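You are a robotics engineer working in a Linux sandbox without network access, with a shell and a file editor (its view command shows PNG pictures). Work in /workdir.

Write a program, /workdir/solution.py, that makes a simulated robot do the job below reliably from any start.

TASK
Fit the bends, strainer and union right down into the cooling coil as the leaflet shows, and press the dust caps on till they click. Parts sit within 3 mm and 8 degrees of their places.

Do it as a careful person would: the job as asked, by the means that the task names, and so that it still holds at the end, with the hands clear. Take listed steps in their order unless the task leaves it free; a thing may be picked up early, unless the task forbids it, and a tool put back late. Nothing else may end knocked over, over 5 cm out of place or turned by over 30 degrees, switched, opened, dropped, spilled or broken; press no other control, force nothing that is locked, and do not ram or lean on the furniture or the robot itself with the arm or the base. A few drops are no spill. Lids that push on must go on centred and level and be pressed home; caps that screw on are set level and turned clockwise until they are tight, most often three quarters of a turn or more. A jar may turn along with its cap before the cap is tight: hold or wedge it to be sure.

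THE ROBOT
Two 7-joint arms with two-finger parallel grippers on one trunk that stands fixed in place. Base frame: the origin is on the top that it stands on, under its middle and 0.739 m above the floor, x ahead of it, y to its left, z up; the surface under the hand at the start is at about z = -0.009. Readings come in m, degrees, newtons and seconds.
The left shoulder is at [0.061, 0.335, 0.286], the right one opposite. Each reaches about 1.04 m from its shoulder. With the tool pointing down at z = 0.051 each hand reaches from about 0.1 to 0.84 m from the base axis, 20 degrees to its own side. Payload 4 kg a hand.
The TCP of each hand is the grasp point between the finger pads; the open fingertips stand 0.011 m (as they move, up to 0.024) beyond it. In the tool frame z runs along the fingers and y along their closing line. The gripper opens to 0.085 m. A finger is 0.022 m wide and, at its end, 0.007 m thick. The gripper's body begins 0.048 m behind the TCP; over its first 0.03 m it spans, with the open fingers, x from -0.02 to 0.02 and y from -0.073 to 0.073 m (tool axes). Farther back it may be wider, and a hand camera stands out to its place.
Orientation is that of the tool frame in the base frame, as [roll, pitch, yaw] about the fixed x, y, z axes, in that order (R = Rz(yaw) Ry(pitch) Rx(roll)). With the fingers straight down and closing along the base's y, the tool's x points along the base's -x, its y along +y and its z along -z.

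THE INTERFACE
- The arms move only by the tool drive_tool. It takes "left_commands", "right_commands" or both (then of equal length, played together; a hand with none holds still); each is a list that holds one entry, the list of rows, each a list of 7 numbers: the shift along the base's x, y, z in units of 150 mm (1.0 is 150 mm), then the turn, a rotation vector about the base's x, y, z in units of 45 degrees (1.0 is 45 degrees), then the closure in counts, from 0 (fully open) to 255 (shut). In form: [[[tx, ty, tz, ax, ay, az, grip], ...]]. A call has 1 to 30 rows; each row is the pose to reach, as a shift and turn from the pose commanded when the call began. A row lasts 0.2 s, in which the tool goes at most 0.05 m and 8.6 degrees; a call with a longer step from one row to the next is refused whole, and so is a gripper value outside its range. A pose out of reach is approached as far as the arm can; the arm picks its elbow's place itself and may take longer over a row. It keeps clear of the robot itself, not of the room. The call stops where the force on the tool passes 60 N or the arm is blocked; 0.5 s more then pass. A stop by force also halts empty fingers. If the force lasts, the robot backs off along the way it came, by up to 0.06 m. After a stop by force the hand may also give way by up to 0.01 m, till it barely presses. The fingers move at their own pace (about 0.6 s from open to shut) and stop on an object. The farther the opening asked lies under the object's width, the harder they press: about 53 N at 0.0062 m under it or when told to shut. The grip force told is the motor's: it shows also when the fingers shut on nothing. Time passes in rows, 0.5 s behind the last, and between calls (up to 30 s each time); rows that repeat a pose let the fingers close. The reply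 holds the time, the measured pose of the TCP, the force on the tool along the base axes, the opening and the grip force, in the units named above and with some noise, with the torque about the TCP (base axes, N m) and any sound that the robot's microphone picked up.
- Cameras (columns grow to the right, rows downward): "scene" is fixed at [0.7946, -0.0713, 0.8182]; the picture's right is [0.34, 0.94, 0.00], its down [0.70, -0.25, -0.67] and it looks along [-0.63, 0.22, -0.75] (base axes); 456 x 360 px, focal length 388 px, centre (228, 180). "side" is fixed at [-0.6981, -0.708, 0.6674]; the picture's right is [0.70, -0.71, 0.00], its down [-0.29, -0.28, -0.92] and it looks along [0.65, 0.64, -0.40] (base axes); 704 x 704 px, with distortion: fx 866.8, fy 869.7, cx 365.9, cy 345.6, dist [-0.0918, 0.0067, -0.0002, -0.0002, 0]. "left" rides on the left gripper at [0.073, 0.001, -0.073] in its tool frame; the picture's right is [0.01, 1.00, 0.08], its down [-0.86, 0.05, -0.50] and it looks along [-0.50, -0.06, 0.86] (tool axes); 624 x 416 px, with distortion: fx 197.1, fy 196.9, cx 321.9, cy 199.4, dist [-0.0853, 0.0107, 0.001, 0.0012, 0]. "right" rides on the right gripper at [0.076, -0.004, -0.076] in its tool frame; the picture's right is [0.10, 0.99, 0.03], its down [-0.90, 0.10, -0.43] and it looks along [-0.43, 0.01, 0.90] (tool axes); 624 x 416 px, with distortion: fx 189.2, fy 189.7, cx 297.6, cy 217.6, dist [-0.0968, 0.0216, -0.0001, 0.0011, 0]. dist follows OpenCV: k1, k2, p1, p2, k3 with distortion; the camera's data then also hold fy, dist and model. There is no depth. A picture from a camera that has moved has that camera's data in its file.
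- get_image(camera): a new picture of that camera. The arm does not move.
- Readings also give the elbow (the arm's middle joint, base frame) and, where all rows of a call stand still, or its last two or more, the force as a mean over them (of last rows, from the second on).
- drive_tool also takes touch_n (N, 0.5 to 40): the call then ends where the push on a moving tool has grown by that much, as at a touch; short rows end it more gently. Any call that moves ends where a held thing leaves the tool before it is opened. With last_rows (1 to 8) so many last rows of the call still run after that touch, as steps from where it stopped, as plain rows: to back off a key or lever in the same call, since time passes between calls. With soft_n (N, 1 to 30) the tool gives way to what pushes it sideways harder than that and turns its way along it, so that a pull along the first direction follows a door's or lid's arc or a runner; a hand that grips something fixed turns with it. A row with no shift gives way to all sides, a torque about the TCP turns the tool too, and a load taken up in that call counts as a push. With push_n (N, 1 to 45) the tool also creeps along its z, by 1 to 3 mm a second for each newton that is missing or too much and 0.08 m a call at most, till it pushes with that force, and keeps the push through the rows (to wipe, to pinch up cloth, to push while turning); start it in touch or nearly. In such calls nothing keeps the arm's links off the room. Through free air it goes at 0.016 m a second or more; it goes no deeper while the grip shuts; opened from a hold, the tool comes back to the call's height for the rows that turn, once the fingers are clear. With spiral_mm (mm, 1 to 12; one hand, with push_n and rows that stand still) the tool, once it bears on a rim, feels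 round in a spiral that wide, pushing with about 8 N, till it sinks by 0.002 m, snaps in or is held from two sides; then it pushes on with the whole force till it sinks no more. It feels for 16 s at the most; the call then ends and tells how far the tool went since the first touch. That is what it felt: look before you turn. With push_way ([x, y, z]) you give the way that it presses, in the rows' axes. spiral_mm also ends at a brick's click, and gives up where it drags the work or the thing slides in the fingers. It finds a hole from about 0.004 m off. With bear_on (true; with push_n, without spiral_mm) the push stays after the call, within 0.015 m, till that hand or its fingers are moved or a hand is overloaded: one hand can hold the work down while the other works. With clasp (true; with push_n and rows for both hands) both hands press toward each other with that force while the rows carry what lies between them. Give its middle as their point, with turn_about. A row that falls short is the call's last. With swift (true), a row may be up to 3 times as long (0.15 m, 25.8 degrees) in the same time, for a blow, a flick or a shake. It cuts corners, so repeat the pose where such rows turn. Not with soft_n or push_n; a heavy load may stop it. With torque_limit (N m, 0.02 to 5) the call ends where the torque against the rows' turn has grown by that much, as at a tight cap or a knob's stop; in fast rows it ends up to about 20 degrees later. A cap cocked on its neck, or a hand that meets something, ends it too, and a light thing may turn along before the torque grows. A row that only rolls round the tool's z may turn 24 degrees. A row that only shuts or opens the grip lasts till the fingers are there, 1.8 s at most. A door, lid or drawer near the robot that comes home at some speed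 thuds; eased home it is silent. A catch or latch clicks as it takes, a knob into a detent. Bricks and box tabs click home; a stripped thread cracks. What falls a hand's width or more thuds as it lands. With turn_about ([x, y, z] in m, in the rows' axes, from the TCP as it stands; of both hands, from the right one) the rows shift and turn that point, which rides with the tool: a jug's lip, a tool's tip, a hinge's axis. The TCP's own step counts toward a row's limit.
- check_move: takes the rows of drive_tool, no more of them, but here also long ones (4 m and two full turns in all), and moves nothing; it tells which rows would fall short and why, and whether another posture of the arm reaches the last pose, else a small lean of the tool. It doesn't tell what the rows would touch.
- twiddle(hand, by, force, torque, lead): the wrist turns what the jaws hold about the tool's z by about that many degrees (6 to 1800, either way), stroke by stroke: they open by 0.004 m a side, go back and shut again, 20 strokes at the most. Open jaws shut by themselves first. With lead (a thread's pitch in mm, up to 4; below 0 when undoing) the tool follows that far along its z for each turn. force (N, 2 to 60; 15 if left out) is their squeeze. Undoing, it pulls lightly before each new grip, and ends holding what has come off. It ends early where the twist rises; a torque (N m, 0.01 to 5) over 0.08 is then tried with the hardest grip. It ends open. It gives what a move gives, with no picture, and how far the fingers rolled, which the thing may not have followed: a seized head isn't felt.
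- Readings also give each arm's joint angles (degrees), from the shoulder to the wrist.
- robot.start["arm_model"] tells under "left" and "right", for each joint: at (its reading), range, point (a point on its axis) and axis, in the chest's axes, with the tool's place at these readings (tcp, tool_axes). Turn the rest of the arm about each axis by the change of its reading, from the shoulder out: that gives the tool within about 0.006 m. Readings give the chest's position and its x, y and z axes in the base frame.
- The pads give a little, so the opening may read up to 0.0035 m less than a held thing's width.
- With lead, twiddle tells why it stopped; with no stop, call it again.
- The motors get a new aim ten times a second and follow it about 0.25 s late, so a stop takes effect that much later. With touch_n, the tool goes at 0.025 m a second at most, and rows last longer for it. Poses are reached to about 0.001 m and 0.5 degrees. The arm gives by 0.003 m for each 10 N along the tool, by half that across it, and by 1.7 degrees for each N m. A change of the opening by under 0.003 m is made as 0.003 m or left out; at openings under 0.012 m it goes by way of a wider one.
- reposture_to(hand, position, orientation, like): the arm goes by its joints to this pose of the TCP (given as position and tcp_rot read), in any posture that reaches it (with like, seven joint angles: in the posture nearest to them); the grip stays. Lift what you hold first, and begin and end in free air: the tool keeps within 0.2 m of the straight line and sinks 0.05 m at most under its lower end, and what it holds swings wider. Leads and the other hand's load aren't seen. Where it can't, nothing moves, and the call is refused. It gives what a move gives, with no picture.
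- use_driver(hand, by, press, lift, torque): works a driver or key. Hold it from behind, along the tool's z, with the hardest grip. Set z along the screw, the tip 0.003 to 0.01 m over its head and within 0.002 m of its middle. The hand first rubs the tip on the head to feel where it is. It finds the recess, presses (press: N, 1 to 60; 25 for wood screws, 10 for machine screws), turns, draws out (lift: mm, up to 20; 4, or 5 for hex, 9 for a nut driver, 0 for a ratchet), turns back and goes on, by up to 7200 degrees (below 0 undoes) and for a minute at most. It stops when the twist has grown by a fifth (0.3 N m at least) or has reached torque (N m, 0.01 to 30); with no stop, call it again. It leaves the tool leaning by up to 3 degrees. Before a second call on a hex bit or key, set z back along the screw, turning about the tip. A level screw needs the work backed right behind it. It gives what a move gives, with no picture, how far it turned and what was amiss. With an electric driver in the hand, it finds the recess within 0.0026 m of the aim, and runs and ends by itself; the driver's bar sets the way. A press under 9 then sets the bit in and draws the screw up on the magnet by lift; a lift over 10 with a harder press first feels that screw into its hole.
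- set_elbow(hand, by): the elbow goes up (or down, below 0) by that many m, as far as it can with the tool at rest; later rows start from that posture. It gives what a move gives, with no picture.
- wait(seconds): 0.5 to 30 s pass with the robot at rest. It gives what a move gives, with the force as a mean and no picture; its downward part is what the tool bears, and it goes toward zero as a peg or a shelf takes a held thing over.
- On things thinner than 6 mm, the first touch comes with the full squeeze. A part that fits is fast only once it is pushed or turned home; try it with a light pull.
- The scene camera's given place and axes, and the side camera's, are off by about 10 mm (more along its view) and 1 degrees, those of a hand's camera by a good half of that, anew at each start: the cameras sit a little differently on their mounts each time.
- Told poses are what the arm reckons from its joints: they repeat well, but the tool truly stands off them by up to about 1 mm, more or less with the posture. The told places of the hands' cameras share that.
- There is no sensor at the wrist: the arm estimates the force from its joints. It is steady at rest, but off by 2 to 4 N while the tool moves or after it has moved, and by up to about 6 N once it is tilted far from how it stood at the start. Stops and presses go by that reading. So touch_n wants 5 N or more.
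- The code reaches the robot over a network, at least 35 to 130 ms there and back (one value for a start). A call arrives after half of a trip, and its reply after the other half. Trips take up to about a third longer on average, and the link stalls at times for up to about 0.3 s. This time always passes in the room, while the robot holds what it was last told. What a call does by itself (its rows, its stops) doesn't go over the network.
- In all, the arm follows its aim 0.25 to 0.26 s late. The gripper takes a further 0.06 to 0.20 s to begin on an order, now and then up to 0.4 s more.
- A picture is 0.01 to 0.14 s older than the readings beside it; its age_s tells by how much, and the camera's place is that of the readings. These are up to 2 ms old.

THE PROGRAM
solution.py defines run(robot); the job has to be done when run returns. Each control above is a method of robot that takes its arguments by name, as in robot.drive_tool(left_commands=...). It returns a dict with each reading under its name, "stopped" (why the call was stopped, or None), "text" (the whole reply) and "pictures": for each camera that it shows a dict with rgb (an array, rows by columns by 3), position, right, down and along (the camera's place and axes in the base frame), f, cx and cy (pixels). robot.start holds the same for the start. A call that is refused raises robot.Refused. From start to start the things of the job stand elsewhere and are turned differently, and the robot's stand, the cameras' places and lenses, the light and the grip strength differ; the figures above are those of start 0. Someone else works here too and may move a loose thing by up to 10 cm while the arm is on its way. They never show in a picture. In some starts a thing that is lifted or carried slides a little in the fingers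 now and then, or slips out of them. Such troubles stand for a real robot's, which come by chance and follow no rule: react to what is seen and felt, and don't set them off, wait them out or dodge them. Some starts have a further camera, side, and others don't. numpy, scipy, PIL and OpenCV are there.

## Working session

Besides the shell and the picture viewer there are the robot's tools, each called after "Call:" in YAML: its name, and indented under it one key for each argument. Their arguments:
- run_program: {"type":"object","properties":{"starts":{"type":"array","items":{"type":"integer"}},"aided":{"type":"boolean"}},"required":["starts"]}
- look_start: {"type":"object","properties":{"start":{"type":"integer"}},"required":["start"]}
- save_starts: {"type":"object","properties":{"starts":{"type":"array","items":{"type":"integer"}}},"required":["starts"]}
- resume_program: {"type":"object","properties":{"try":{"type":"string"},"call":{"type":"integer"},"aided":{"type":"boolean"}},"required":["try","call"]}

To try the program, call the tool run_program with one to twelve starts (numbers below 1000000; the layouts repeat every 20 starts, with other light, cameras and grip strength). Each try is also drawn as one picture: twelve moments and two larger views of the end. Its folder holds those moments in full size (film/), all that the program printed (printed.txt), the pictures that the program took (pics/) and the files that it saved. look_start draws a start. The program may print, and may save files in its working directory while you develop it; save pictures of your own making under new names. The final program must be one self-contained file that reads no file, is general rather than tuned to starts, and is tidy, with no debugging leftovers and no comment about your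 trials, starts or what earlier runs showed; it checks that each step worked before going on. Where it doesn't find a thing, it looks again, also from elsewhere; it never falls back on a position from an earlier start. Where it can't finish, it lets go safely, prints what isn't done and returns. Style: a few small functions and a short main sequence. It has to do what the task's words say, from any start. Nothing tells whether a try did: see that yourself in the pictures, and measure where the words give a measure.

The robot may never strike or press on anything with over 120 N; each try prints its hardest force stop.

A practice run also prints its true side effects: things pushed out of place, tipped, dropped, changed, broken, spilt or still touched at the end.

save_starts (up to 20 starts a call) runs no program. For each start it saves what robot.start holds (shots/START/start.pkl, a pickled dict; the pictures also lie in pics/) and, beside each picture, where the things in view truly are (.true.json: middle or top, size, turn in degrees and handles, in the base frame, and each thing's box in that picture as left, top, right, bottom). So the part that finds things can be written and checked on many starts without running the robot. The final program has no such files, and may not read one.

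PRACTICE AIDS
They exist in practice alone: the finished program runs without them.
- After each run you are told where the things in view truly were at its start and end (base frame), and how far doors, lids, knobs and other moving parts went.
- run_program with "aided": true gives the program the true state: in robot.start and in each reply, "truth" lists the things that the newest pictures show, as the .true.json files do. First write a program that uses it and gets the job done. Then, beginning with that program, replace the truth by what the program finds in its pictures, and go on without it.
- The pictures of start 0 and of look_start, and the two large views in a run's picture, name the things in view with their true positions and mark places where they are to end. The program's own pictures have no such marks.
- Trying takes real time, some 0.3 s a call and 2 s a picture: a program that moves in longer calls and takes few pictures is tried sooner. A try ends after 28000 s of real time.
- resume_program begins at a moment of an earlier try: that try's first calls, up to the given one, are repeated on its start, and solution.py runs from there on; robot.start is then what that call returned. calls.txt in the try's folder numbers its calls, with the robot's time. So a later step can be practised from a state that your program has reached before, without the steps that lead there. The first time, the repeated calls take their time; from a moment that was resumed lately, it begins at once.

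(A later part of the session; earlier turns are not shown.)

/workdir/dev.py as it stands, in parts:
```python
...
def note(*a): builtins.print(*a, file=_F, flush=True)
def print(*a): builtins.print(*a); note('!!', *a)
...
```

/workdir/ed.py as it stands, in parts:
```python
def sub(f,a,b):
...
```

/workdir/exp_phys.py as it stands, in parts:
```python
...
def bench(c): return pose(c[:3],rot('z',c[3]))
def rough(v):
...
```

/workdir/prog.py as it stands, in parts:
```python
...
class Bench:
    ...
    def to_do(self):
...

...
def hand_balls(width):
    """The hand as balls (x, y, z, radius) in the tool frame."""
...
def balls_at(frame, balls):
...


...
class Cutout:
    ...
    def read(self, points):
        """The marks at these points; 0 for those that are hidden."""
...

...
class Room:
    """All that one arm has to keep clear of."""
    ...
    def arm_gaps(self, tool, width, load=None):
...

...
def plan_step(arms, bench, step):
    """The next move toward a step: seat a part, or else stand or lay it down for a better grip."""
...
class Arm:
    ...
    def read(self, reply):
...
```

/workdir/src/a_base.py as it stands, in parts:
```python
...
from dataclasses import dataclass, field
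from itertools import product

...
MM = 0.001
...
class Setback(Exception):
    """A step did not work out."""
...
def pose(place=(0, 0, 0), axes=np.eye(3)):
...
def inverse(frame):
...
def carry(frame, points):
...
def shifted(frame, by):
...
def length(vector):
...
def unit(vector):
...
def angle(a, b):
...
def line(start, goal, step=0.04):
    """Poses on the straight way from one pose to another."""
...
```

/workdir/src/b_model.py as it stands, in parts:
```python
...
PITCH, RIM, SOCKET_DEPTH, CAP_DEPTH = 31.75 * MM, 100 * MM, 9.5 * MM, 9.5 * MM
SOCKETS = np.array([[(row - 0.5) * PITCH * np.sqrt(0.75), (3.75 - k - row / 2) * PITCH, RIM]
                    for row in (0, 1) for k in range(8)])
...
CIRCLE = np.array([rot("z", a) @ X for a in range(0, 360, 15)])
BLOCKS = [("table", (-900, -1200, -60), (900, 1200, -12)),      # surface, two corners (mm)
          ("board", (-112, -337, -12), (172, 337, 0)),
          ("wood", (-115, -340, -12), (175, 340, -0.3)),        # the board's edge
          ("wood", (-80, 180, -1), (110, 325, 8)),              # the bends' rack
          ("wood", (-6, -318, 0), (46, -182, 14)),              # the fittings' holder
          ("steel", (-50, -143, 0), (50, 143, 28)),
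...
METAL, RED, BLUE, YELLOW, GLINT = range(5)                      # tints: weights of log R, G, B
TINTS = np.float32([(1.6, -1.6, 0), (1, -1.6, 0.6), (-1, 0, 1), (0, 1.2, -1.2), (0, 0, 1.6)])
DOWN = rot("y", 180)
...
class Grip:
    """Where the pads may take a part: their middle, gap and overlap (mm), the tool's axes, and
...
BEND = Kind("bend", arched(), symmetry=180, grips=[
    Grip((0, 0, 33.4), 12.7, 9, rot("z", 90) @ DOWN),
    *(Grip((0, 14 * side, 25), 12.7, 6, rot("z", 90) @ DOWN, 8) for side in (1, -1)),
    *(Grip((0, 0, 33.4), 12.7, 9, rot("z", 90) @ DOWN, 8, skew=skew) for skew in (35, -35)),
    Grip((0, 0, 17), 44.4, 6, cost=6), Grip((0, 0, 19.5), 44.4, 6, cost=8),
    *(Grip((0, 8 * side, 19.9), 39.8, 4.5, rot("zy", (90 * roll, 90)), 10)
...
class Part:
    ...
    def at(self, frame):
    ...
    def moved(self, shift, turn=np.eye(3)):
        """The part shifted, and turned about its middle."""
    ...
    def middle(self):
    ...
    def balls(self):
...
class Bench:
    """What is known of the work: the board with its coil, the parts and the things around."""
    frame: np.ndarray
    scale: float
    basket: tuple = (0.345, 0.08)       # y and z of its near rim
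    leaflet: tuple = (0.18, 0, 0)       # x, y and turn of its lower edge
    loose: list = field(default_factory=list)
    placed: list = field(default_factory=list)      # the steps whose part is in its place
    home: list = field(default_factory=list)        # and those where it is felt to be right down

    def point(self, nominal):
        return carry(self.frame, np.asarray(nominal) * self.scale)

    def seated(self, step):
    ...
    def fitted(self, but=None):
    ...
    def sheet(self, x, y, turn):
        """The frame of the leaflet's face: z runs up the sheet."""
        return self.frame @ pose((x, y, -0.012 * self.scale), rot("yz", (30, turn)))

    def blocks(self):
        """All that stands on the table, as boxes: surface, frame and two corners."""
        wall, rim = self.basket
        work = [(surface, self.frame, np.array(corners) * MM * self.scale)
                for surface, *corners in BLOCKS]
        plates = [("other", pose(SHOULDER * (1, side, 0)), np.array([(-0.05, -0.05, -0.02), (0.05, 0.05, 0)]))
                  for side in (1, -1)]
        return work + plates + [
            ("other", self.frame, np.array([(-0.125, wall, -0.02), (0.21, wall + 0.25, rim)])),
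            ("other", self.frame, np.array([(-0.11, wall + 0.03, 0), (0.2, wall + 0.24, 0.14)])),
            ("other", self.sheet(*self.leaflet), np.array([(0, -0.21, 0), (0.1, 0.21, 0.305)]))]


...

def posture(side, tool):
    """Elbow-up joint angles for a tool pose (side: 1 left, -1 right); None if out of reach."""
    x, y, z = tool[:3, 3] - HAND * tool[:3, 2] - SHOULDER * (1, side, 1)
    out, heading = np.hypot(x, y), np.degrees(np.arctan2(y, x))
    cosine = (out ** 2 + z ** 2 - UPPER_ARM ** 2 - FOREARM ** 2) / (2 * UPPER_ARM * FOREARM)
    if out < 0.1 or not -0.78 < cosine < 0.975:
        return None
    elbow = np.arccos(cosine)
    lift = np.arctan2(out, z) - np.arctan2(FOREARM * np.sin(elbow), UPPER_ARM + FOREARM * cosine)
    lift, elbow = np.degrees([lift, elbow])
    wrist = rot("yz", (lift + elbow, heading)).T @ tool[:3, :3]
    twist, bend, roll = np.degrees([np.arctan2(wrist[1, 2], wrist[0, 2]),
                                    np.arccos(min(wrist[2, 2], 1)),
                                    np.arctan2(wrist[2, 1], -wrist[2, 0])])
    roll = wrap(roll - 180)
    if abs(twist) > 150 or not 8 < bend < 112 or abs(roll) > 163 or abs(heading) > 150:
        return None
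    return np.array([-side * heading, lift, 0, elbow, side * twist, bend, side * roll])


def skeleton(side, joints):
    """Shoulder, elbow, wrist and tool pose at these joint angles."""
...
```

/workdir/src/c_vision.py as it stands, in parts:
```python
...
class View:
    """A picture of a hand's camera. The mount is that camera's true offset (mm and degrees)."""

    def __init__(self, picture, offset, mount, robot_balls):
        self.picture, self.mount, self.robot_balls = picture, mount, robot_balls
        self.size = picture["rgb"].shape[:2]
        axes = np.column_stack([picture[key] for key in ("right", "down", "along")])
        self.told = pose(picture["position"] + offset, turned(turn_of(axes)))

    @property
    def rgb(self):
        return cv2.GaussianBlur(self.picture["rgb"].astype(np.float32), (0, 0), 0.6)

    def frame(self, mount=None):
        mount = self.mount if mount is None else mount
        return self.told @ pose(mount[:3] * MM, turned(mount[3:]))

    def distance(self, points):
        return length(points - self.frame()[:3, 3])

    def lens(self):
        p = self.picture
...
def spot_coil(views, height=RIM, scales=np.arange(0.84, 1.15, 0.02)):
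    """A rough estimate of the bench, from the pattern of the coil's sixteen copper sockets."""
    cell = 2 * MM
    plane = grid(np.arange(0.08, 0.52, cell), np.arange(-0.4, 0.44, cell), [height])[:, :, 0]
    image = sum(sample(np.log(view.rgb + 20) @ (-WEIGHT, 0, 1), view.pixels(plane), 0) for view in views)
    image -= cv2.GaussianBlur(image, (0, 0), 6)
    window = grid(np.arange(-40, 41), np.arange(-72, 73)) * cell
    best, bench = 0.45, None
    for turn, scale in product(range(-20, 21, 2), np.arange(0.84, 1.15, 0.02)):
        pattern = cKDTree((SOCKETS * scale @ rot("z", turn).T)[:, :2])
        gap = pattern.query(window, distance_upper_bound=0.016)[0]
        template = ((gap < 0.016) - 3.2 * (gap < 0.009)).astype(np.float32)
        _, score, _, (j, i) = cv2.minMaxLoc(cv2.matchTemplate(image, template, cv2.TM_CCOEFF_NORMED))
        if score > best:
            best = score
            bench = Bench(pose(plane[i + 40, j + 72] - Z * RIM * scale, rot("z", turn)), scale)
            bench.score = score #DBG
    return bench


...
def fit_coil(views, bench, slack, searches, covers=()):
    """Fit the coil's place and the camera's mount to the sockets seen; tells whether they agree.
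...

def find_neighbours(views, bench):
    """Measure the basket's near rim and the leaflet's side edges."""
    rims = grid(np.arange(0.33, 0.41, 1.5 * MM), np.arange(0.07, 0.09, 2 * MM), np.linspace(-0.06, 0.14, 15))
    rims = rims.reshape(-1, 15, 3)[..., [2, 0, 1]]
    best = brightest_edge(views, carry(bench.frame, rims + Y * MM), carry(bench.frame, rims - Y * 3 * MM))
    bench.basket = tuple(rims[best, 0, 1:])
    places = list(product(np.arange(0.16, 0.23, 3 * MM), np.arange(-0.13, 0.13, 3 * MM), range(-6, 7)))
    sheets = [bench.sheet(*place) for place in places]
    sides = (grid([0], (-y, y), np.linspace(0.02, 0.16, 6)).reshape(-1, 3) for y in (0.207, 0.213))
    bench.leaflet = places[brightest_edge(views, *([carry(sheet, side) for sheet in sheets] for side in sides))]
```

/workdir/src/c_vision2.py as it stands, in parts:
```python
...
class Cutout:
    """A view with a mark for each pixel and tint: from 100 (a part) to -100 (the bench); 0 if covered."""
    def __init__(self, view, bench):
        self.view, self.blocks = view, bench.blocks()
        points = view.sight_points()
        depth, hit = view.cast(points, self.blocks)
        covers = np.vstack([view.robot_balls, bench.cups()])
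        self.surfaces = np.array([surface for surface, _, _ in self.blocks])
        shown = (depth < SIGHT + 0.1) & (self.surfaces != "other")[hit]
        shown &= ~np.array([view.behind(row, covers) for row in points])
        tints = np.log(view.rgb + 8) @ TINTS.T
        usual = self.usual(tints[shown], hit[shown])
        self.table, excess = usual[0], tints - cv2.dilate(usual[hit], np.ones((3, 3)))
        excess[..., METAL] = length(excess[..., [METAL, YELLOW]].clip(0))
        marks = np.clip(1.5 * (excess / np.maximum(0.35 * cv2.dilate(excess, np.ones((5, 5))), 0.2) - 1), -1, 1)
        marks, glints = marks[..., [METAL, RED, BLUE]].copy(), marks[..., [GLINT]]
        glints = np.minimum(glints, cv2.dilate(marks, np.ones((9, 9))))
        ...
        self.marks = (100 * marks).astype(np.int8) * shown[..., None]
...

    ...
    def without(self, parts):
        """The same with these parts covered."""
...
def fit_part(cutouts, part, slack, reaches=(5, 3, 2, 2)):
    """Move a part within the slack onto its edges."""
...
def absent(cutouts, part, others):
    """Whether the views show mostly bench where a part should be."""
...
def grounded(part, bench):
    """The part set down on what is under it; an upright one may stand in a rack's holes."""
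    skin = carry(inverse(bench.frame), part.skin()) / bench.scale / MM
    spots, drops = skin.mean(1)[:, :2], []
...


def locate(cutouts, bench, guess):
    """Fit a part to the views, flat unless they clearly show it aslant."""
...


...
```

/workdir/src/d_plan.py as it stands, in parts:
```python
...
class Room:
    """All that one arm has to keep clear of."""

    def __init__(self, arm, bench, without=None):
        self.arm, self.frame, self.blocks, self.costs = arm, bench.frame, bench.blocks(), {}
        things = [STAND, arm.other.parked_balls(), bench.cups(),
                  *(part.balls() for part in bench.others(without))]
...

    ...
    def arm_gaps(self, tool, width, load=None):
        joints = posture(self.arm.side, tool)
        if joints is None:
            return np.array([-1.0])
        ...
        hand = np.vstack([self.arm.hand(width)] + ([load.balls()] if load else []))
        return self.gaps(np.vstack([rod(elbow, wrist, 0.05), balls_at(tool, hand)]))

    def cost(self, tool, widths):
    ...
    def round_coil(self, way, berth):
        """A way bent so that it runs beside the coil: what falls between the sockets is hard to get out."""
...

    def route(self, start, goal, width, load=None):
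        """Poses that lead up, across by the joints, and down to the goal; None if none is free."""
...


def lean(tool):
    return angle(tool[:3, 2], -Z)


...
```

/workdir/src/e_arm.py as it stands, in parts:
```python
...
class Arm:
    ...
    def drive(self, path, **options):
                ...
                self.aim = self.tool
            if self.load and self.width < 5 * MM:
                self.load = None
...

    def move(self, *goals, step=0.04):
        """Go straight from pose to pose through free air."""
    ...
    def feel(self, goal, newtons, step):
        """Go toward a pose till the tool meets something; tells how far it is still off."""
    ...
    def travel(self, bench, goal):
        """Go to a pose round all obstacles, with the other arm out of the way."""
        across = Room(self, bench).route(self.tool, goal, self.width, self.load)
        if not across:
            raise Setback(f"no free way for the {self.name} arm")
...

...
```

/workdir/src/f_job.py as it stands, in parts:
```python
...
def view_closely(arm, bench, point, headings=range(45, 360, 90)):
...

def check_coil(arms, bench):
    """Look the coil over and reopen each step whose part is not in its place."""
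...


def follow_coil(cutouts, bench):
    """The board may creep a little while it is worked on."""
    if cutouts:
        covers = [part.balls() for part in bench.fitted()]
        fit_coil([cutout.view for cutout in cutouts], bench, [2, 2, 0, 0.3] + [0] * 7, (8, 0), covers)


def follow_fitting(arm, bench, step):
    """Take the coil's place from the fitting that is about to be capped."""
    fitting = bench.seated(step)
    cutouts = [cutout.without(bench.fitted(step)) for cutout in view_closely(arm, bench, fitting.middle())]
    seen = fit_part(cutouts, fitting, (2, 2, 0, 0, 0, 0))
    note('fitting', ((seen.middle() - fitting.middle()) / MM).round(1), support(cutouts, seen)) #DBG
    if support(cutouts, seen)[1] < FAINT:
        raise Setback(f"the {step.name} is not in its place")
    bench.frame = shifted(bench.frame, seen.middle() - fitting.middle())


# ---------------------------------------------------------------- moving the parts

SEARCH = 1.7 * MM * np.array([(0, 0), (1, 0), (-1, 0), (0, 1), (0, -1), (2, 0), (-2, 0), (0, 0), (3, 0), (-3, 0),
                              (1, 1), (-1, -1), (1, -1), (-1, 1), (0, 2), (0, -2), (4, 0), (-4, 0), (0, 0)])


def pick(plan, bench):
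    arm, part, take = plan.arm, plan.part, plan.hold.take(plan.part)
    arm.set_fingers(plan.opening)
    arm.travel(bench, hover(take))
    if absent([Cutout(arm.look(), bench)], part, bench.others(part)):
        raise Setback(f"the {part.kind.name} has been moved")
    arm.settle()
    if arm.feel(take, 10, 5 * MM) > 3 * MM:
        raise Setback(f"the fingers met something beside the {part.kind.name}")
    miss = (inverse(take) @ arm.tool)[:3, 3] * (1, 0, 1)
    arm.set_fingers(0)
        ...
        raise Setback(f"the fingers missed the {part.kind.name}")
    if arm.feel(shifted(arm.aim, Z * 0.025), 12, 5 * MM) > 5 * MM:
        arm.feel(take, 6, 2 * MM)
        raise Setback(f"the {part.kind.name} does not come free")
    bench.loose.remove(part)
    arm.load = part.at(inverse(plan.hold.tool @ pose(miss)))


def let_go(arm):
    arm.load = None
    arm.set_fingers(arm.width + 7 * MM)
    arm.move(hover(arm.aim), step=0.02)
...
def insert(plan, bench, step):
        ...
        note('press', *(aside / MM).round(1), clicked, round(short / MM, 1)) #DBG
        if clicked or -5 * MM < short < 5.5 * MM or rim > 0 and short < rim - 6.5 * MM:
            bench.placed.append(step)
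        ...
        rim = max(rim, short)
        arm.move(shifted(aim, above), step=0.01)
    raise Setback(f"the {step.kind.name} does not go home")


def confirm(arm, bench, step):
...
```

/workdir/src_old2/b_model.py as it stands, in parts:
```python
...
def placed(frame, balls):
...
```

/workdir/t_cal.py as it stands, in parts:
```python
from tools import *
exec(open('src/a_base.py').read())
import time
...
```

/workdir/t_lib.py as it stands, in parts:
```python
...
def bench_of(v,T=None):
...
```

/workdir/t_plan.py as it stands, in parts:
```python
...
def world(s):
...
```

```bash
cd /workdir && (sed -n '946,959p;1809,1822p;2271,2286p' runs/020_start110/out.txt; grep -n -B9 "SETBACK no free" runs/019_start38/out.txt | head -12) | sed -E 's/pipe_up.bring.//; s/.drive.command//; s/"(left|right) joints allow[^"]*"//; s/ +/ /g' | grep -v "picture\|absent" | cut -c1-200
```

```text
PLAN front bend 2 right staging cost 13.2 lean 0 0 [0.2354 0.0143 0.0123] tilt 90 w 0.0439 c 8.0 0 5.2s
 #823 1643.6 r pick.set_fingers [204.5 -16.7 82.3] f [0.2 2.2 1.3] w 0.0584 q [ 62 26 -4 123 4 30 156] []
 #824 1644.5 r pick.travel.move [204.3 -16.5 100.3] f [0. 1.9 0.8] w 0.0584 q [ 61 24 -5 122 4 34 156] []
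 #825 1647.0 r pick.travel.swing.command [232.8 14.1 100.1] f [1.2 1.2 1.4] w 0.0584 q [ 64 28 1 115 0 38 122] 
 #826 1648.0 r pick.travel.move [232.9 13.9 79.9] f [-0.3 2.1 2.2] w 0.0584 q [ 63 30 0 116 0 34 122] []
 #828 1651.0 r pick.feel [232.4 14.6 30.1] f [0.2 1.5 1.7] w 0.0584 q [ 63 37 0 118 1 26 121] []
 #829 1652.7 r pick.set_fingers [232.3 14.6 30.2] f [0.4 1.7 2. ] w 0.0437 q [ 63 37 0 118 1 26 121] []
 #830 1654.6 r pick.feel [232.4 14.5 55.2] f [0.7 1.6 0.5] w 0.0437 q [ 63 33 -1 117 1 30 120] []
 #831 1656.4 r set_down.travel.move [244.9 -36.7 125.2] f [-0.3 1.8 1.5] w 0.0152 q [ 60 21 3 120 -2 39 107] [, 'heard: thud', 'stopped in row 7 (right hand): the held thing left the tool; the command
SETBACK the right arm did not get through (stopped in row 7 (right hand): the held thing left the tool; the commanded pose is now the measured one) set_down.travel.move
 #832 1658.6 r back_out.set_down.travel.move [231.9 13.7 55.2] f [1. 0.8 1.3] w 0.0 q [ 61 33 -4 117 4 30 118] []
SETBACK the part slipped out of the fingers back_out.set_down.travel.move.drive
PLAN front bend 2 right final cost 15.7 lean 15 15 [ 0.3537 -0.4522 0.0138] tilt 0 w 0.0126 c 11.0 0 2.3s
 #1562 3282.9 r pick.set_fingers [ 323. -421.8 83.9] f [-0.4 0.9 0.8] w 0.0269 q [-22 21 -4 135 3 24 151] []
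 #1563 3283.9 r pick.travel.move [ 323. -421.8 100.5] f [0.6 1.9 1.2] w 0.0269 q [-23 18 -4 134 2 28 152] []
 #1564 3299.8 r pick.travel.swing.command [ 388.6 -432.7 99.8] f [0.4 1.8 1.6] w 0.0269 q [ -10 30 -1 112 13 50 -150] 
 #1565 3300.8 r pick.travel.move [ 387.8 -432.8 85.8] f [0.9 2.3 2.4] w 0.0269 q [ -9 32 0 113 13 47 -151] []
 #1567 3303.9 r pick.feel [ 376.8 -439. 36.9] f [-0.2 1.7 2.4] w 0.0269 q [ -9 38 2 117 14 38 -152] []
 #1568 3305.7 r pick.set_fingers [ 376.8 -439. 37. ] f [0.1 1.8 2.7] w 0.0115 q [ -9 38 2 117 14 38 -152] []
 #1569 3307.5 r pick.feel [ 377.2 -439.2 62.6] f [0.4 1.7 1.5] w 0.0 q [ -9 34 2 116 13 42 -150] [, 'stopped in row 7 (right hand): the held thing left the tool; the commanded pose is now the measured
 #1570 3308.5 r pick.feel [ 377.1 -439.2 62.4] f [0.4 1.5 1.4] w 0.0 q [ -9 34 2 116 13 42 -150] []
SETBACK no free way for the right arm insert.travel
 #1571 3311.2 r back_out.set_down.travel.move [ 376.2 -438.6 61.7] f [-0.8 1.3 2.9] w 0.0 q [ -8 34 3 116 12 42 -150] []
SETBACK the part slipped out of the fingers back_out.set_down.travel.move.drive
PLAN front bend 2 right staging cost 19.0 lean 45 45 [ 0.3543 -0.4569 0.0004] tilt 90 w 0.0439 c 9.0 0 1.7s
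 #1972 4190.5 r pick.set_fingers [ 322.9 -488.2 70.3] f [0.2 1.2 1.6] w 0.058 q [ -31 25 0 131 -1 24 -103] []
 #1973 4191.4 r pick.travel.move [ 322.9 -488.1 100. ] f [0.4 1.4 1.5] w 0.058 q [ -31 20 1 129 -1 31 -103] []
 #1974 4197.0 r pick.travel.swing.command [ 320.2 -478.2 100.3] f [ 1. -0.3 -0.1] w 0.058 q [-74 35 1 139 -68 48 -8] 
 #1975 4198.1 r pick.travel.move [ 319.7 -477.1 54.1] f [ 0.9 0.3 -0.4] w 0.058 q [-75 44 0 140 -79 44 6] []
 #1977 4201.3 r pick.feel [ 350.2 -459.4 19.1] f [-0.7 -0.4 -0.9] w 0.058 q [-69 52 -3 140 -95 42 18] []
 #1978 4203.0 r pick.set_fingers [ 349.8 -459.4 19. ] f [-0.7 0. -0.4] w 0.0439 q [-70 52 -3 141 -95 42 18] []
 #1979 4204.8 r pick.feel [ 349.7 -459.3 43.4] f [ 0.4 0.7 -0.2] w 0.0439 q [-70 47 -3 141 -90 42 12] []
SETBACK no free way for the right arm set_down.travel
SETBACK no free way for the right arm back_out.set_down.travel
 #1980 4208.4 r back_out.feel [ 349.9 -459.4 19. ] f [ 1.3 -0.3 -0.2] w 0.0439 q [-69 52 -2 141 -95 42 18] [, "stopped in row 8 (right hand): the force on the tool changed by as much as was asked; the
 #1981 4209.4 r back_out.feel [ 350. -459.3 19. ] f [ 1.2 -0.1 0.5] w 0.0439 q [-69 52 -2 141 -95 42 18] [, "stopped in row 2 (right hand): the force on the tool changed by as much as was asked; the c
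 #1982 4210.9 r back_out.let_go.set_fingers [ 350. -459.3 18.9] f [ 1.3 -0.2 0.1] w 0.0508 q [-69 52 -2 141 -95 43 18] []
 #1983 4212.3 r back_out.let_go.move [ 319.5 -477.6 54.4] f [ 1.5 0.1 -0.2] w 0.0508 q [-74 44 1 140 -79 44 6] []
627- #527 1299.2 l pick.travel.swing.command [117. 39.5 249.8] f [-0.7 -0.7 -3.5] w 0.0221 q [ 37 11 2 126 -44 71 -42] 
628- #528 1301.0 l pick.travel.move [116.7 40.4 58.3] f [-2.7 0.7 -4. ] w 0.0221 q [ 31 44 -6 135 -64 42 -4] []
631- #530 1302.2 l pick.settle.move [117. 38.8 59.9] f [-0.9 0.6 -3.3] w 0.0221 q [ 31 44 -6 135 -64 42 -5] []
632- #531 1303.2 l pick.settle.move [117. 40.2 58.5] f [-2.7 0.7 -2.7] w 0.0221 q [ 31 44 -6 135 -64 42 -4] []
633- #532 1305.9 l pick.feel [87.3 20.8 23.6] f [ 0. -0.2 -2.8] w 0.0221 q [ 34 51 -11 136 -79 35 7] []
634- #533 1307.7 l pick.set_fingers [87. 21.2 23.5] f [ 0.2 0.6 -3.5] w 0.0155 q [ 34 51 -11 136 -78 35 6] []
635- #534 1309.6 l pick.feel [86.7 20.8 48.4] f [-1.7 1.6 -2.6] w 0.0155 q [ 34 46 -11 136 -74 37 -1] []
636:SETBACK no free way for the left arm set_down.travel
```

```bash
cd /workdir && cat > t_ins.py <<'EOF'
import glob,re,sys
for f in sorted(glob.glob('runs/0*/out.txt')):
    if int(f[5:8])<int(sys.argv[1]): continue
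    L=[l for l in open(f).read().split('\n') if l.startswith(('PLAN','press','SETBACK'))]
    for i,l in enumerate(L):
        m=re.match(r'PLAN (.*) (left|right) final cost \S+ lean (\d+) (\d+) .* tilt (\d+) w (\S+) c (\S+)',l)
        if m and i+1<len(L) and L[i+1].startswith('press'):
            R=[]
            for x in L[i+1:]:
                if x.startswith('PLAN'): break
                R.append(('T' if 'top' in x else '')+x.split()[-1] if x.startswith('press') else 'X:'+' '.join(x.split()[3:8]))
            if int(m[5])>20 or int(m[4])>15 or float(m[6])>.03 or len([r for r in R if r[0]!='T'])>1: print(f[5:-8],m[1],m[2][0],'lean',m[3],m[4],'t',m[5],'w',m[6],'c',m[7],len(R),' '.join(R[:3]+R[3:][-2:]))
EOF
python3 t_ins.py 16 | grep -v "^020_start1\(05\|17\|15\|10\)"
```

```text
016_start0 front bend 3 r lean 30 30 t 0 w 0.0121 c 10 3 9.0 9.1 -0.4
016_start1 front bend 3 r lean 45 45 t 90 w 0.0416 c 9 1 4.6
016_start11 front bend 3 r lean 15 15 t 0 w 0.0437 c 9 1 -0.9
016_start14 front bend 2 r lean 30 30 t 0 w 0.012 c 0 2 8.5 -0.6
016_start14 front bend 3 r lean 30 30 t 0 w 0.012 c 3 1 -0.4
016_start14 union l lean 0 0 t 0 w 0.0194 c 0 3 8.7 8.5 -0.8
016_start14 strainer l lean 0 0 t 0 w 0.018 c 0 6 8.4 8.5 8.4 8.7 -0.7
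016_start16 front bend 3 r lean 45 45 t 90 w 0.0442 c 9 1 4.9
016_start19 front bend 3 r lean 24 45 t 24 w 0.0121 c 3 1 -0.7
016_start5 union l lean 30 60 t 90 w 0.0194 c 3 1 -2.0
018_start17 front bend 2 r lean 60 30 t 90 w 0.0409 c 9 14 5.9 6.2 6.3 6.1 -2.4
018_start17 red cap r lean 30 30 t 0 w 0.015 c 3 2 0.8 T-0.6
018_start24 front bend 3 r lean 30 30 t 0 w 0.0117 c 0 1 0.1
018_start24 strainer l lean 0 0 t 0 w 0.0176 c 0 2 0.0 X:cap can be gripped pipe_up.bring.plan_step.plan_step
018_start26 front bend 2 r lean 0 0 t 0 w 0.0119 c 0 9 -0.3 X:can be gripped pipe_up.bring.plan_step.plan_step X:can be gripped pipe_up.bring.plan_step.plan_step X:can be gripped pipe_up.bring.plan_step.plan_step X:can be gripped pipe_up.bring.plan_step.plan_step
018_start30 red cap l lean 45 45 t 90 w 0.0161 c 3 2 1.7 T-0.6
018_start32 front bend 3 l lean 10 15 t 23 w 0.0117 c 0 1 0.2
018_start32 union l lean 0 0 t 0 w 0.0189 c 0 2 8.8 -0.4
018_start34 front bend 2 r lean 30 30 t 0 w 0.012 c 0 1 -0.1
018_start34 front bend 3 r lean 30 30 t 0 w 0.012 c 3 1 2.4
018_start34 union r lean 45 45 t 90 w 0.0194 c 3 1 -0.7
019_start22 union l lean 45 45 t 90 w 0.0191 c 3.0 2 2.0 T-0.8
019_start22 strainer r lean 45 45 t 90 w 0.0177 c 3.0 1 -0.1
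019_start25 front bend 3 r lean 45 45 t 90 w 0.042 c 9.0 2 4.3 T-0.7
019_start28 front bend 3 l lean 45 45 t 90 w 0.0412 c 9.0 2 4.0 T-0.8
019_start28 union r lean 46 45 t 90 w 0.019 c 3.0 1 0.8
019_start31 front bend 2 r lean 15 15 t 0 w 0.0437 c 9.0 4 6.7 7.6 3.9 X:did not stay in its
019_start35 union r lean 60 30 t 90 w 0.019 c 3.0 1 0.7
019_start47 union r lean 45 45 t 90 w 0.0197 c 3.0 1 1.1
020_start102 union l lean 0 0 t 0 w 0.0191 c 0.0 3 9.0 8.8 -0.4
020_start102 strainer l lean 0 0 t 0 w 0.0177 c 0.0 3 8.6 8.8 -0.7
020_start103 front bend 2 l lean 15 15 t 0 w 0.0119 c 0.0 20 20.1 20.3 20.2 20.2 X:does not go home pipe_up.bring.insert
020_start103 front bend 2 r lean 15 15 t 0 w 0.0119 c 0.0 20 20.3 20.2 20.1 20.1 X:does not go home pipe_up.bring.insert
020_start103 front bend 2 l lean 15 15 t 0 w 0.0119 c 0.0 20 20.3 20.3 20.3 20.1 X:does not go home pipe_up.bring.insert
020_start103 front bend 2 r lean 15 15 t 0 w 0.0119 c 0.0 20 20.2 20.2 19.9 20.1 X:does not go home pipe_up.bring.insert
020_start103 front bend 2 l lean 15 15 t 0 w 0.0119 c 0.0 20 19.9 20.1 20.0 20.1 X:does not go home pipe_up.bring.insert
020_start103 front bend 2 l lean 0 0 t 0 w 0.0119 c 2.0 20 19.9 20.1 20.3 20.0 X:does not go home pipe_up.bring.insert
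020_start103 front bend 2 r lean 30 30 t 0 w 0.0119 c 0.0 20 20.3 20.1 20.2 19.9 X:does not go home pipe_up.bring.insert
020_start103 front bend 2 l lean 0 0 t 0 w 0.0119 c 0.0 17 20.1 20.2 20.4 T-7.6 X:does not go right down
020_start103 front bend 2 r lean 45 45 t 90 w 0.0416 c 11.0 4 18.4 11.6 T-1.4 X:can be gripped pipe_up.bring.plan_step.plan_step
020_start103 back bend 2 r lean 45 45 t 90 w 0.0416 c 9.0 20 8.6 8.4 7.4 8.4 X:does not go home pipe_up.bring.insert
020_start103 back bend 2 r lean 45 45 t 90 w 0.0416 c 9.0 3 5.6 5.4 T-0.6
020_start106 back bend 3 r lean 0 0 t 0 w 0.0119 c 0.0 2 8.8 -0.1
020_start106 strainer r lean 0 0 t 0 w 0.0178 c 0.0 3 27.2 27.1 -1.7
020_start106 red cap l lean 45 45 t 90 w 0.0152 c 3.0 2 -0.4 T-0.8
020_start106 union r lean 60 30 t 90 w 0.0192 c 3.0 1 0.6
020_start108 strainer l lean 30 60 t 90 w 0.0177 c 9.0 1 0.4
020_start113 union r lean 30 60 t 90 w 0.0193 c 2.0 1 0.3
```

```bash
cd /workdir && sed -n '403,428p' runs/019_start25/out.txt | sed -E 's/pipe_up.bring.//; s/.drive.command//; s/"(left|right) joints allow[^"]*"//; s/ +/ /g; s/ q \[[^]]*\]//' | cut -c1-130; cat > t_x.py <<'EOF'
from t_plan import *
D=log(19,25); import re
L=open('runs/019_start25/out.txt').read().split('\n')[403:412]; i=[int(re.search(r'picture (\d+)',l)[1]) for l in L if 'picture' in l][0]
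v=D['views'][i]; b=bench_of(v); b.home=b.placed[:]; arms,_=world(5); arms[0].parked=False
p=plan_step(arms,b,b.to_do()[0]); put=p.goal@p.hold.tool; print(p.cost,put,p.hold.tool)
room=Room(p.arm,b,p.part); print((room.arm_gaps(put,p.hold.width)*1e3).round(1))
H=balls_at(p.hold.tool,hand_balls(p.hold.width)); print((H[H[:,3]==0]*1e3).round(1))
EOF
python3 t_x.py
```

```text
PLAN front bend 3 right final cost 25.2 lean 45 45 [ 0.4079 -0.2482 0.0103] tilt 90 w 0.042 c 9.0 0 0.5s
 #350 806.1 r pick.set_fingers [ 377.3 -217.7 80.7] f [ 1.7 0.5 -2.1] w 0.0563 []
 #351 807.4 r pick.travel.move [ 376.6 -217.5 150.2] f [ 2. 1.7 -2.2] w 0.0563 []
 #352 821.4 r pick.travel.swing.command [ 407.1 -207.5 150.2] f [-0.7 0.1 -0.5] w 0.0563 
 #353 822.8 r pick.travel.move [ 407. -207.7 64.7] f [ 1.1 -1.9 -0.7] w 0.0563 []
 #354 picture 91 pick
absent? bend 0.96 961
 #355 825.9 r pick.feel [ 408. -243.1 29.3] f [ 0.3 0. -0.8] w 0.0563 []
 #356 827.5 r pick.set_fingers [ 408. -242.9 29.5] f [ 0.1 0.2 -0.6] w 0.0419 []
 #357 829.5 r pick.feel [ 407.4 -243.1 54.3] f [ 0.3 -1.1 -3.2] w 0.0419 []
 #358 836.2 r insert.travel.move [322.1 -79.2 181.2] f [ 2.3 -0.9 -1.9] w 0.0419 []
 #359 840.2 r insert.travel.move [260.2 -43.6 137. ] f [2.5 0.1 1.1] w 0.0419 []
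 #360 841.2 r insert.move [260.3 -43.4 137.2] f [2.3 0.2 0.9] w 0.0419 []
 #361 844.9 r insert.press.feel [261.3 -44.3 118.4] f [3.6 0.2 0.2] w 0.0419 [, "stopped in row 16 (right hand): the force on the 
 #362 846.2 r insert.press.feel [261.3 -44.3 118.3] f [ 2.9 -0.1 -0.4] w 0.0419 [, "stopped in row 4 (right hand): the force on th
 #363 847.2 r insert.press [261.2 -44.2 118.2] f [ 2.8 -1.8 4.4] w 0.0419 []
 #364 848.2 r insert.press [261. -44.2 118.1] f [ 2.1 -2.8 11.5] w 0.0419 []
 #365 849.0 r insert.press [261.1 -44.2 118.2] f [ 3.4 -1.8 -0.1] w 0.0419 []
press 0.0 0.0 False 4.3
 #366 850.6 r insert.let_go.set_fingers [260.5 -43.1 118.1] f [ 2.2 -0.3 -2. ] w 0.0493 []
 #367 852.0 r insert.let_go.move [224.7 -45.4 153.2] f [ 2.5 0.3 -0.7] w 0.0493 []
 #368 853.8 r confirm.view_closely.look_round.set_fingers [224.7 -45.4 153.3] f [ 2.5 0. -0.6] w 0.0851 []
 #369 855.4 r confirm.view_closely.look_round.look_at.travel.move [224.6 -45.5 275.5] f [ 2.4 -0.1 -1.9] w 0.0851 []
 #370 859.0 r confirm.view_closely.look_round.look_at.travel.swing.command [258.5 -4.8 275. ] f [ 0.7 1.3 -0.5] w 0.0851 
 #371 860.5 r confirm.view_closely.look_round.look_at.travel.move [257.9 -4.9 178.5] f [1.2 0.6 0.6] w 0.0851 []
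 #372 picture 92 confirm.view_closely.look_round.look_at
25.20946877070151 [[-0.7061 -0.0539  0.7061  0.261 ]
 [-0.0381  0.9985  0.0381 -0.0434]
 [-0.7071  0.     -0.7071  0.1141]
 [ 0.      0.      0.      1.    ]] [[-0.7071  0.      0.7071 -0.0188]
 [ 0.      1.      0.      0.    ]
 [-0.7071  0.     -0.7071  0.0242]
 [ 0.      0.      0.      1.    ]]
[ 97.6  86.3  86.6 199.5 118.6  59.8   2.1  22.  312.8 240.1 363.2 386.6 231.1  23.1 277.1   1.9 132.  146.7 213.5 274.9  59.6  15.3  15.3  11.1  58.2  11.1]
[[  4.8  21.   16.2   0. ]
 [  4.8  28.   16.2   0. ]
 [-10.7  21.    0.7   0. ]
 [-10.7  28.    0.7   0. ]
 [  4.8 -21.   16.2   0. ]
 [  4.8 -28.   16.2   0. ]
 [-10.7 -21.    0.7   0. ]
 [-10.7 -28.    0.7   0. ]]
```

```bash
cd /workdir && python3 - <<'EOF'
from ed import sub
sub('src/c_vision.py','(-WEIGHT, 0, 1)','(-1, 0, 1)')
sub('src/c_vision.py','''            bench.score = score #DBG
''','')
sub('src/c_vision.py','product(range(-20, 21, 2), scales)' if 'product(range(-20, 21, 2), scales)' in open('src/c_vision.py').read() else 'product(range(-20, 21, 2), np.arange(0.84, 1.15, 0.02))','product(np.arange(-21, 22, 1.5), scales)')
# wide grip a little higher
sub('src/b_model.py','Grip((0, 0, 17), 44.4, 6, cost=6), Grip((0, 0, 19.5), 44.4, 6, cost=8),','Grip((0, 0, 18.5), 44.4, 7, cost=6), Grip((0, 0, 20), 44.4, 6, cost=9),')
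# board frame
sub('src/b_model.py','''    """What is known of the work: the board with its coil, the parts and the things around."""
    frame: np.ndarray
    scale: float
''','''    """What is known of the work: the coil, its board, the parts and the things around."""
    frame: np.ndarray
    scale: float
    first_frame: np.ndarray = None      # the coil stands loose and may leave this place
''')
sub('src/b_model.py','''    def point(self, nominal):''','''    @property
    def board(self):
        return self.frame if self.first_frame is None else self.first_frame

    def point(self, nominal):''')
sub('src/b_model.py','return self.frame @ pose((x, y, -0.012 * self.scale)','return self.board @ pose((x, y, -0.012 * self.scale)')
sub('src/b_model.py','''        work = [(surface, self.frame, np.array(corners) * MM * self.scale)
                for surface, *corners in BLOCKS]''','''        work = [(surface, frame, np.array(corners) * MM * self.scale)
                for frame, blocks in ((self.board, BOARD), (self.frame, COIL)) for surface, *corners in blocks]''')
sub('src/b_model.py','''("other", self.frame, np.array([(-0.125''','''("other", self.board, np.array([(-0.125''')
sub('src/b_model.py','''("other", self.frame, np.array([(-0.11,''','''("other", self.board, np.array([(-0.11,''')
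s=open('src/b_model.py').read(); a=s.index('BLOCKS = '); b=s.index('METAL, RED')
s=s[:a]+'''BOARD = [("table", (-900, -1200, -60), (900, 1200, -12)),       # surface, two corners (mm)
         ("board", (-112, -337, -12), (172, 337, 0)),
         ("wood", (-115, -340, -12), (175, 340, -0.3)),         # the board's edge
         ("wood", (-80, 180, -1), (110, 325, 8)),               # the bends' rack
         ("wood", (-6, -318, 0), (46, -182, 14))]               # the fittings' holder
COIL = [("steel", (-50, -143, 0), (50, 143, 28)),
        ("steel", (-31, -143, 0), (31, 143, 89)),
        ("other", (-51, -44, 20), (0, 44, 68))]                 # its label
'''+s[b:]; open('src/b_model.py','w').write(s)
s=open('src/c_vision2.py').read(); a=s.index('    skin = carry(inverse(bench.frame), part.skin()) / bench.scale'); b=s.index('def locate(')
s=s[:a]+'''    drops = []
    for margin, holes in product((-3 * MM, 3 * MM), {False, angle(part.frame[:3, 2], Z) < 35}):
        lifts = []
        for surface, frame, (low, high) in bench.blocks()[:len(BOARD + COIL)]:
            skin = carry(inverse(frame), part.skin())
            over = (abs(skin.mean(1) - (low + high) / 2) < (high - low) / 2 + margin)[:, :2].all(1)
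            if not (holes and surface == "wood"):
                lifts += list(high[2] - skin[over, :, 2].min(1))
        drops.append(max(lifts))
    return part.moved(Z * min(drops, key=lambda drop: abs(drop + 2 * MM)))


'''+s[b:]; open('src/c_vision2.py','w').write(s)
# leeway
sub('src/b_model.py','def posture(side, tool):','def posture(side, tool, leeway=3):')
sub('src/b_model.py','if out < 0.1 or not -0.78 < cosine < 0.975:','if out < 0.1 - leeway * MM or not -0.78 - leeway / 100 < cosine < 0.975 + leeway / 400:')
sub('src/b_model.py','''    if abs(twist) > 150 or not 8 < bend < 112 or abs(roll) > 163 or abs(heading) > 150:''','''    if (np.abs([heading, twist, bend - 60, roll]) > np.add((150, 150, 52, 163), leeway)).any():''')
sub('src/d_plan.py','''    """All that one arm has to keep clear of."""

    def __init__(self, arm, bench, without=None):
        self.arm, self.frame, self.blocks, self.costs = arm, bench.frame, bench.blocks(), {}
''','''    """All that one arm has to keep clear of. Leeway eases the margins, by mm and degrees."""

    def __init__(self, arm, bench, without=None, leeway=0):
        self.arm, self.leeway, self.costs = arm, leeway, {}
        self.frame, self.blocks = bench.frame, bench.blocks()
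''')
sub('src/d_plan.py','''        joints = posture(self.arm.side, tool)
''','''        joints = posture(self.arm.side, tool, self.leeway)
''')
sub('src/d_plan.py','''balls_at(tool, hand)]))
''','''balls_at(tool, hand)])) + self.leeway * MM
''')
s=open('src/d_plan.py').read(); a=s.index('    def route('); b=s.index('def lean(')
s=s[:a]+'''    def is_free(self, way, margin, width, load=None):
        between = (at for ends in zip(way, way[1:]) for at in line(*ends, max(margin, 0.012))[:-1])
        return all(self.arm_gaps(at, width, load).min() > margin for at in chain(way[::-1], between))

    def route(self, start, goal, width, load=None):
        """Poses that lead up, across by the joints, and down to the goal; None if none is free."""
        side = self.arm.side
        margin, berths = (0.018, (0.085, 0)) if load else (0.025, (0,))
        for inward, berth, height in product((0, 0.03, 0.06), berths, np.arange(0.1, 0.42, 0.02)):
            top_a, top_b = (shifted(end, Z * max(height - end[2, 3], 0)
                                    + unit((self.middle - end[:3, 3]) * (1, 1, 0)) * inward)
                            for end in (start, goal))
            a, b = posture(side, top_a), posture(side, top_b)
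            if a is None or b is None:
                continue
            across = [skeleton(side, q)[3] for q in np.linspace(a, b, int(abs(b - a).max() / 6) + 3)]
            across = self.round_coil(across, berth) if berth else across
            if (self.is_free(across, margin, width, load) and self.is_free([start, top_a], -MM, width)
                    and self.is_free([top_b, goal], -MM, width)):
                return across
        return None


'''+s[b:]; open('src/d_plan.py','w').write(s)
sub('src/a_base.py','from itertools import product','from itertools import chain, product')
sub('src/e_arm.py','''        across = Room(self, bench).route(self.tool, goal, self.width, self.load)
''','''        across = Room(self, bench, leeway=3).route(self.tool, goal, self.width, self.load)
''')
sub('src/e_arm.py','''            if self.load and self.width < 5 * MM:''','''            if self.load and (self.width < 5 * MM or "left the tool" in str(self.stopped)):''')
sub('src/f_job.py','''    if arm.feel(shifted(arm.aim, Z * 0.025), 12, 5 * MM) > 5 * MM:
        arm.feel(take, 6, 2 * MM)
        raise Setback(f"the {part.kind.name} does not come free")
    bench.loose.remove(part)
    arm.load = part.at(inverse(plan.hold.tool @ pose(miss)))
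''','''    bench.loose.remove(part)
    arm.load = part.at(inverse(plan.hold.tool @ pose(miss)))
    if arm.feel(shifted(arm.aim, Z * 0.025), 12, 5 * MM) > 5 * MM:
        arm.feel(take, 6, 2 * MM)
        arm.load = None
        raise Setback(f"the {part.kind.name} does not come free")
''')
sub('src/f_job.py','''rim > 0 and short < rim - 6.5 * MM:''','''rim > 0 and short < rim - 7.5 * MM:''')
sub('src/f_job.py','''        arm.move(shifted(aim, above), step=0.01)
''','''        arm.move(shifted(aim, above), step=0.01)
        if rim > 17.5 * MM:
            break
''')
sub('src/f_job.py','''    find_neighbours(views, bench)
''','''    bench.first_frame = bench.frame
    find_neighbours(views, bench)
''')
s=open('src/f_job.py').read(); a=s.index('def check_coil('); b=s.index('def follow_fitting(')
s=s[:a]+'''def follow_coil(cutouts, bench):
    """The coil may shift while it is worked on."""
    views = [cutout.view for cutout in cutouts]
    if len(views) > 3 and (rough := spot_coil(views, bench.point(Z * RIM)[2], [bench.scale])):
        if cdist(rough.point(SOCKETS), bench.point(SOCKETS)).min(1).clip(max=6 * MM).mean() > 3.5 * MM:
            note('RESPOT', (rough.frame - bench.frame)[:3, 3]) #DBG
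            bench.frame = rough.frame
    if views:
        fit_coil(views, bench, [2, 2, 0, 0.5] + [0] * 7, (8, 0), [part.balls() for part in bench.fitted()])


def crooked_bends(cutouts, bench):
    """The steps whose bend is seen out of line with the other bends."""
    shifts = {}
    for step in (step for step in bench.placed if step.kind is BEND):
        bend, own = bench.seated(step), [cutout.without(bench.fitted(step)) for cutout in cutouts]
        shifts[step] = fit_part(own, bend, (5, 5, 5, 0, 0, 0)).middle() - bend.middle()
    return [step for step in shifts if length(shifts[step] - np.median(list(shifts.values()), 0)) > 2.5 * MM]


def check_coil(arms, bench):
    """Look the coil over and reopen each step whose part is not in its place."""
    arm = min(arms, key=lambda arm: arm.parked)
    cutouts = view_closely(arm, bench, bench.point(Z * (RIM + 0.04)), range(0, 360, 60))
    follow_coil(cutouts, bench)
    cutouts = [Cutout(cutout.view, bench) for cutout in cutouts]
    bench.placed = [step for step in bench.placed if not absent(cutouts, bench.seated(step), bench.fitted(step))]
    crooked = crooked_bends(cutouts, bench)
    note('crooked', [step.name for step in crooked]) #DBG
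    bench.home = [step for step in bench.home if step in bench.placed and step not in crooked]
    return [cutout.view for cutout in cutouts]


'''+s[b:]; open('src/f_job.py','w').write(s)
EOF
grep -n "BLOCKS" src/*.py mock.py t_drop.py; python3 build.py dev.py; cat mock.py | head -70
```

```text
1591 lines
"""Crude offline stand-in for the robot: only to catch coding errors."""
import os; os.environ['OMP_NUM_THREADS']='1'
from t_plan import *
class Mock:
    class Refused(Exception): pass
    def __init__(m,s,slips):
        _,m.b=world(s); m.start=start(s); m.t=0; m.slips=slips; m.n=0; m.S={}; m.snapped=[]
        for h in ('left','right'):
            T=pose(m.start[h+'_position'],rot('xyz',m.start[h+'_tcp_rot'])); p=m.start['pictures'][h]; v=View(p,0,np.zeros(6),None)
            m.S[h]=dict(aim=T,tool=T,w=WIDE_OPEN,held=None,f=0,cam=inverse(T)@v.told,rays=carry(inverse(v.told),v.sight_points()))
    def reply(m,stopped=None,text=''):
        m.t+=1; o=dict(time=m.t,stopped=stopped,text=text,pictures={})
        for h,S in m.S.items():
            q=posture(1 if h=='left' else -1,S['tool'])
            o.update({h+'_position':S['tool'][:3,3].tolist(),h+'_tcp_rot':Rotation.from_matrix(S['tool'][:3,:3]).as_euler('xyz',degrees=True).tolist(),h+'_ft_force':[0,0,S['f']],h+'_width':S['w'],h+'_joint angles':[0]*7 if q is None else q.tolist()})
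        return o
    def reposture_to(m,hand,position,orientation,like=None):
        S=m.S[hand]; S['aim']=S['tool']=pose(position,rot('xyz',orientation)); return m.reply()
    def depth(m,S,T):
        b=m.b
        if S['held']:
            p,rel=S['held']; q=p.at(T@rel); seats=[b.seated(s) for s in STEPS if s.kind is p.kind and length((b.seated(s).middle()-q.middle())[:2])<.004]
            return ((seats[0] if seats else grounded(q.moved(Z*.1),b) if not q.sunk(b.blocks()).any() else q).middle()-q.middle())[2],None
        tip=carry(T,Z*fingertip(0))
        if S['w']<.003:
            for p in sorted(b.loose,key=lambda p:-p.middle()[2]):
                if length((p.middle()-tip)[:2])<.008: return p.skin()[...,2].max()-tip[2],p
            if length((b.point(SOCKETS)-tip)[:,:2]).min()<.008: return b.point(Z*RIM)[2]-tip[2],None
        return -1,None
    def drive_tool(m,left_commands=None,right_commands=None,touch_n=None):
        S=m.S['left' if left_commands else 'right']; rows=np.array((left_commands or right_commands)[0],float); A=S['aim']; text=''
        d=np.diff(np.vstack([np.zeros(7),rows]),axis=0); assert 0<len(rows)<=30 and length(d[:,:3]).max()<=1/3 and length(d[:,3:6]).max()*45<=(8.6 if length(rows[:,3:6]).max()<1 else 999) and 0<=rows[:,6].min()<=rows[:,6].max()<=255
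        for r in rows:
            S['aim']=T=pose(A[:3,3]+r[:3]*.15,turned(r[3:6]*45)@A[:3,:3]); d,on=m.depth(S,T); d=max(d,0); S['tool']=shifted(T,Z*d); S['f']=d*2000; w=WIDE_OPEN*(1-r[6]/255)
            if S['held']: S['held'][0].frame=S['tool']@S['held'][1]
            if on and S['f']>25 and on not in m.snapped: m.snapped.append(on); text='heard: snap'
            if touch_n and S['f']>touch_n: S['aim']=S['tool']; S['f']=0; return m.reply('touch',"on the row's line")
            if w>S['w']: S['held']=None; S['w']=w
            elif not S['held']:
                for p in m.b.loose:
                    L=carry(inverse(T),p.skin()).reshape(-1,3); L=L[(abs(L[:,0])<.016)&(abs(L[:,1])<S['w']/2)&(L[:,2]<fingertip(S["w"])+.005)&(L[:,2]>-.02)]
                    if len(L)>3 and w<.002: S['held']=p,inverse(T)@p.frame; w=np.ptp(L[:,1]); m.n+=1
                S['w']=w
            if S['held'] and m.n in m.slips and T[2,3]>.12:
                p=S['held'][0]; p.frame=grounded(p.at(pose(m.b.point((.11,.05,.1)),rot('yz',(90,40*m.n)))),m.b).frame; S['held']=None; S['w']=0
        return m.reply(None,text)
    def get_image(m,camera):
        S=m.S[camera]; C=S['tool']@S['cam']; p=dict(m.start['pictures'][camera],position=C[:3,3],right=C[:3,0],down=C[:3,1],along=C[:3,2]); v=View(p,0,np.zeros(6),None); B=m.b.blocks()
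        depth,hit=v.cast(carry(C,S['rays']),B); col=dict(table=(120,115,110),board=(70,100,85),wood=(180,155,125),steel=(150,152,160),other=(170,170,170)); im=np.uint8([col[x[0]] for x in B])[hit]
        things=[(m.b.point(s+lathed((0,16),(-11,13))),(120,55,25)) for s in SOCKETS]+[(q.skin(),{'union':(170,130,40),'red cap':(200,50,45),'blue cap':(40,90,210)}.get(q.kind.name,(170,90,45))) for q in m.b.loose]
        for skin,c in sorted(things,key=lambda t:-v.distance(t[0].mean((0,1)))):
            if angle(carry(inverse(C),skin.mean((0,1))),Z)<62:
                k=np.zeros(v.size,np.uint8); draw(k,np.rint(v.pixels(skin)).astype(np.int32)); im[(k>0)&(depth>v.distance(skin.mean((0,1)))-.004)]=c
        p['rgb']=im; return dict(pictures={camera:p})
if __name__=='__main__':
    s=int(sys.argv[1]); m=Mock(s,[int(a) for a in sys.argv[2:]]); src=open('/workdir/solution.py').read(); os.makedirs(f'/tmp/mock{s}',exist_ok=True); os.chdir(f'/tmp/mock{s}')
    import types; M=sys.modules['solution']=types.ModuleType('solution'); exec(compile(src,'/workdir/solution.py','exec'),M.__dict__); M.run(m)
    print(s,'calls',m.t,'misses',[round(min(length(p.middle()-m.b.seated(x).middle()) for p in m.b.loose if p.kind is x.kind)*1e3) for x in STEPS])
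```

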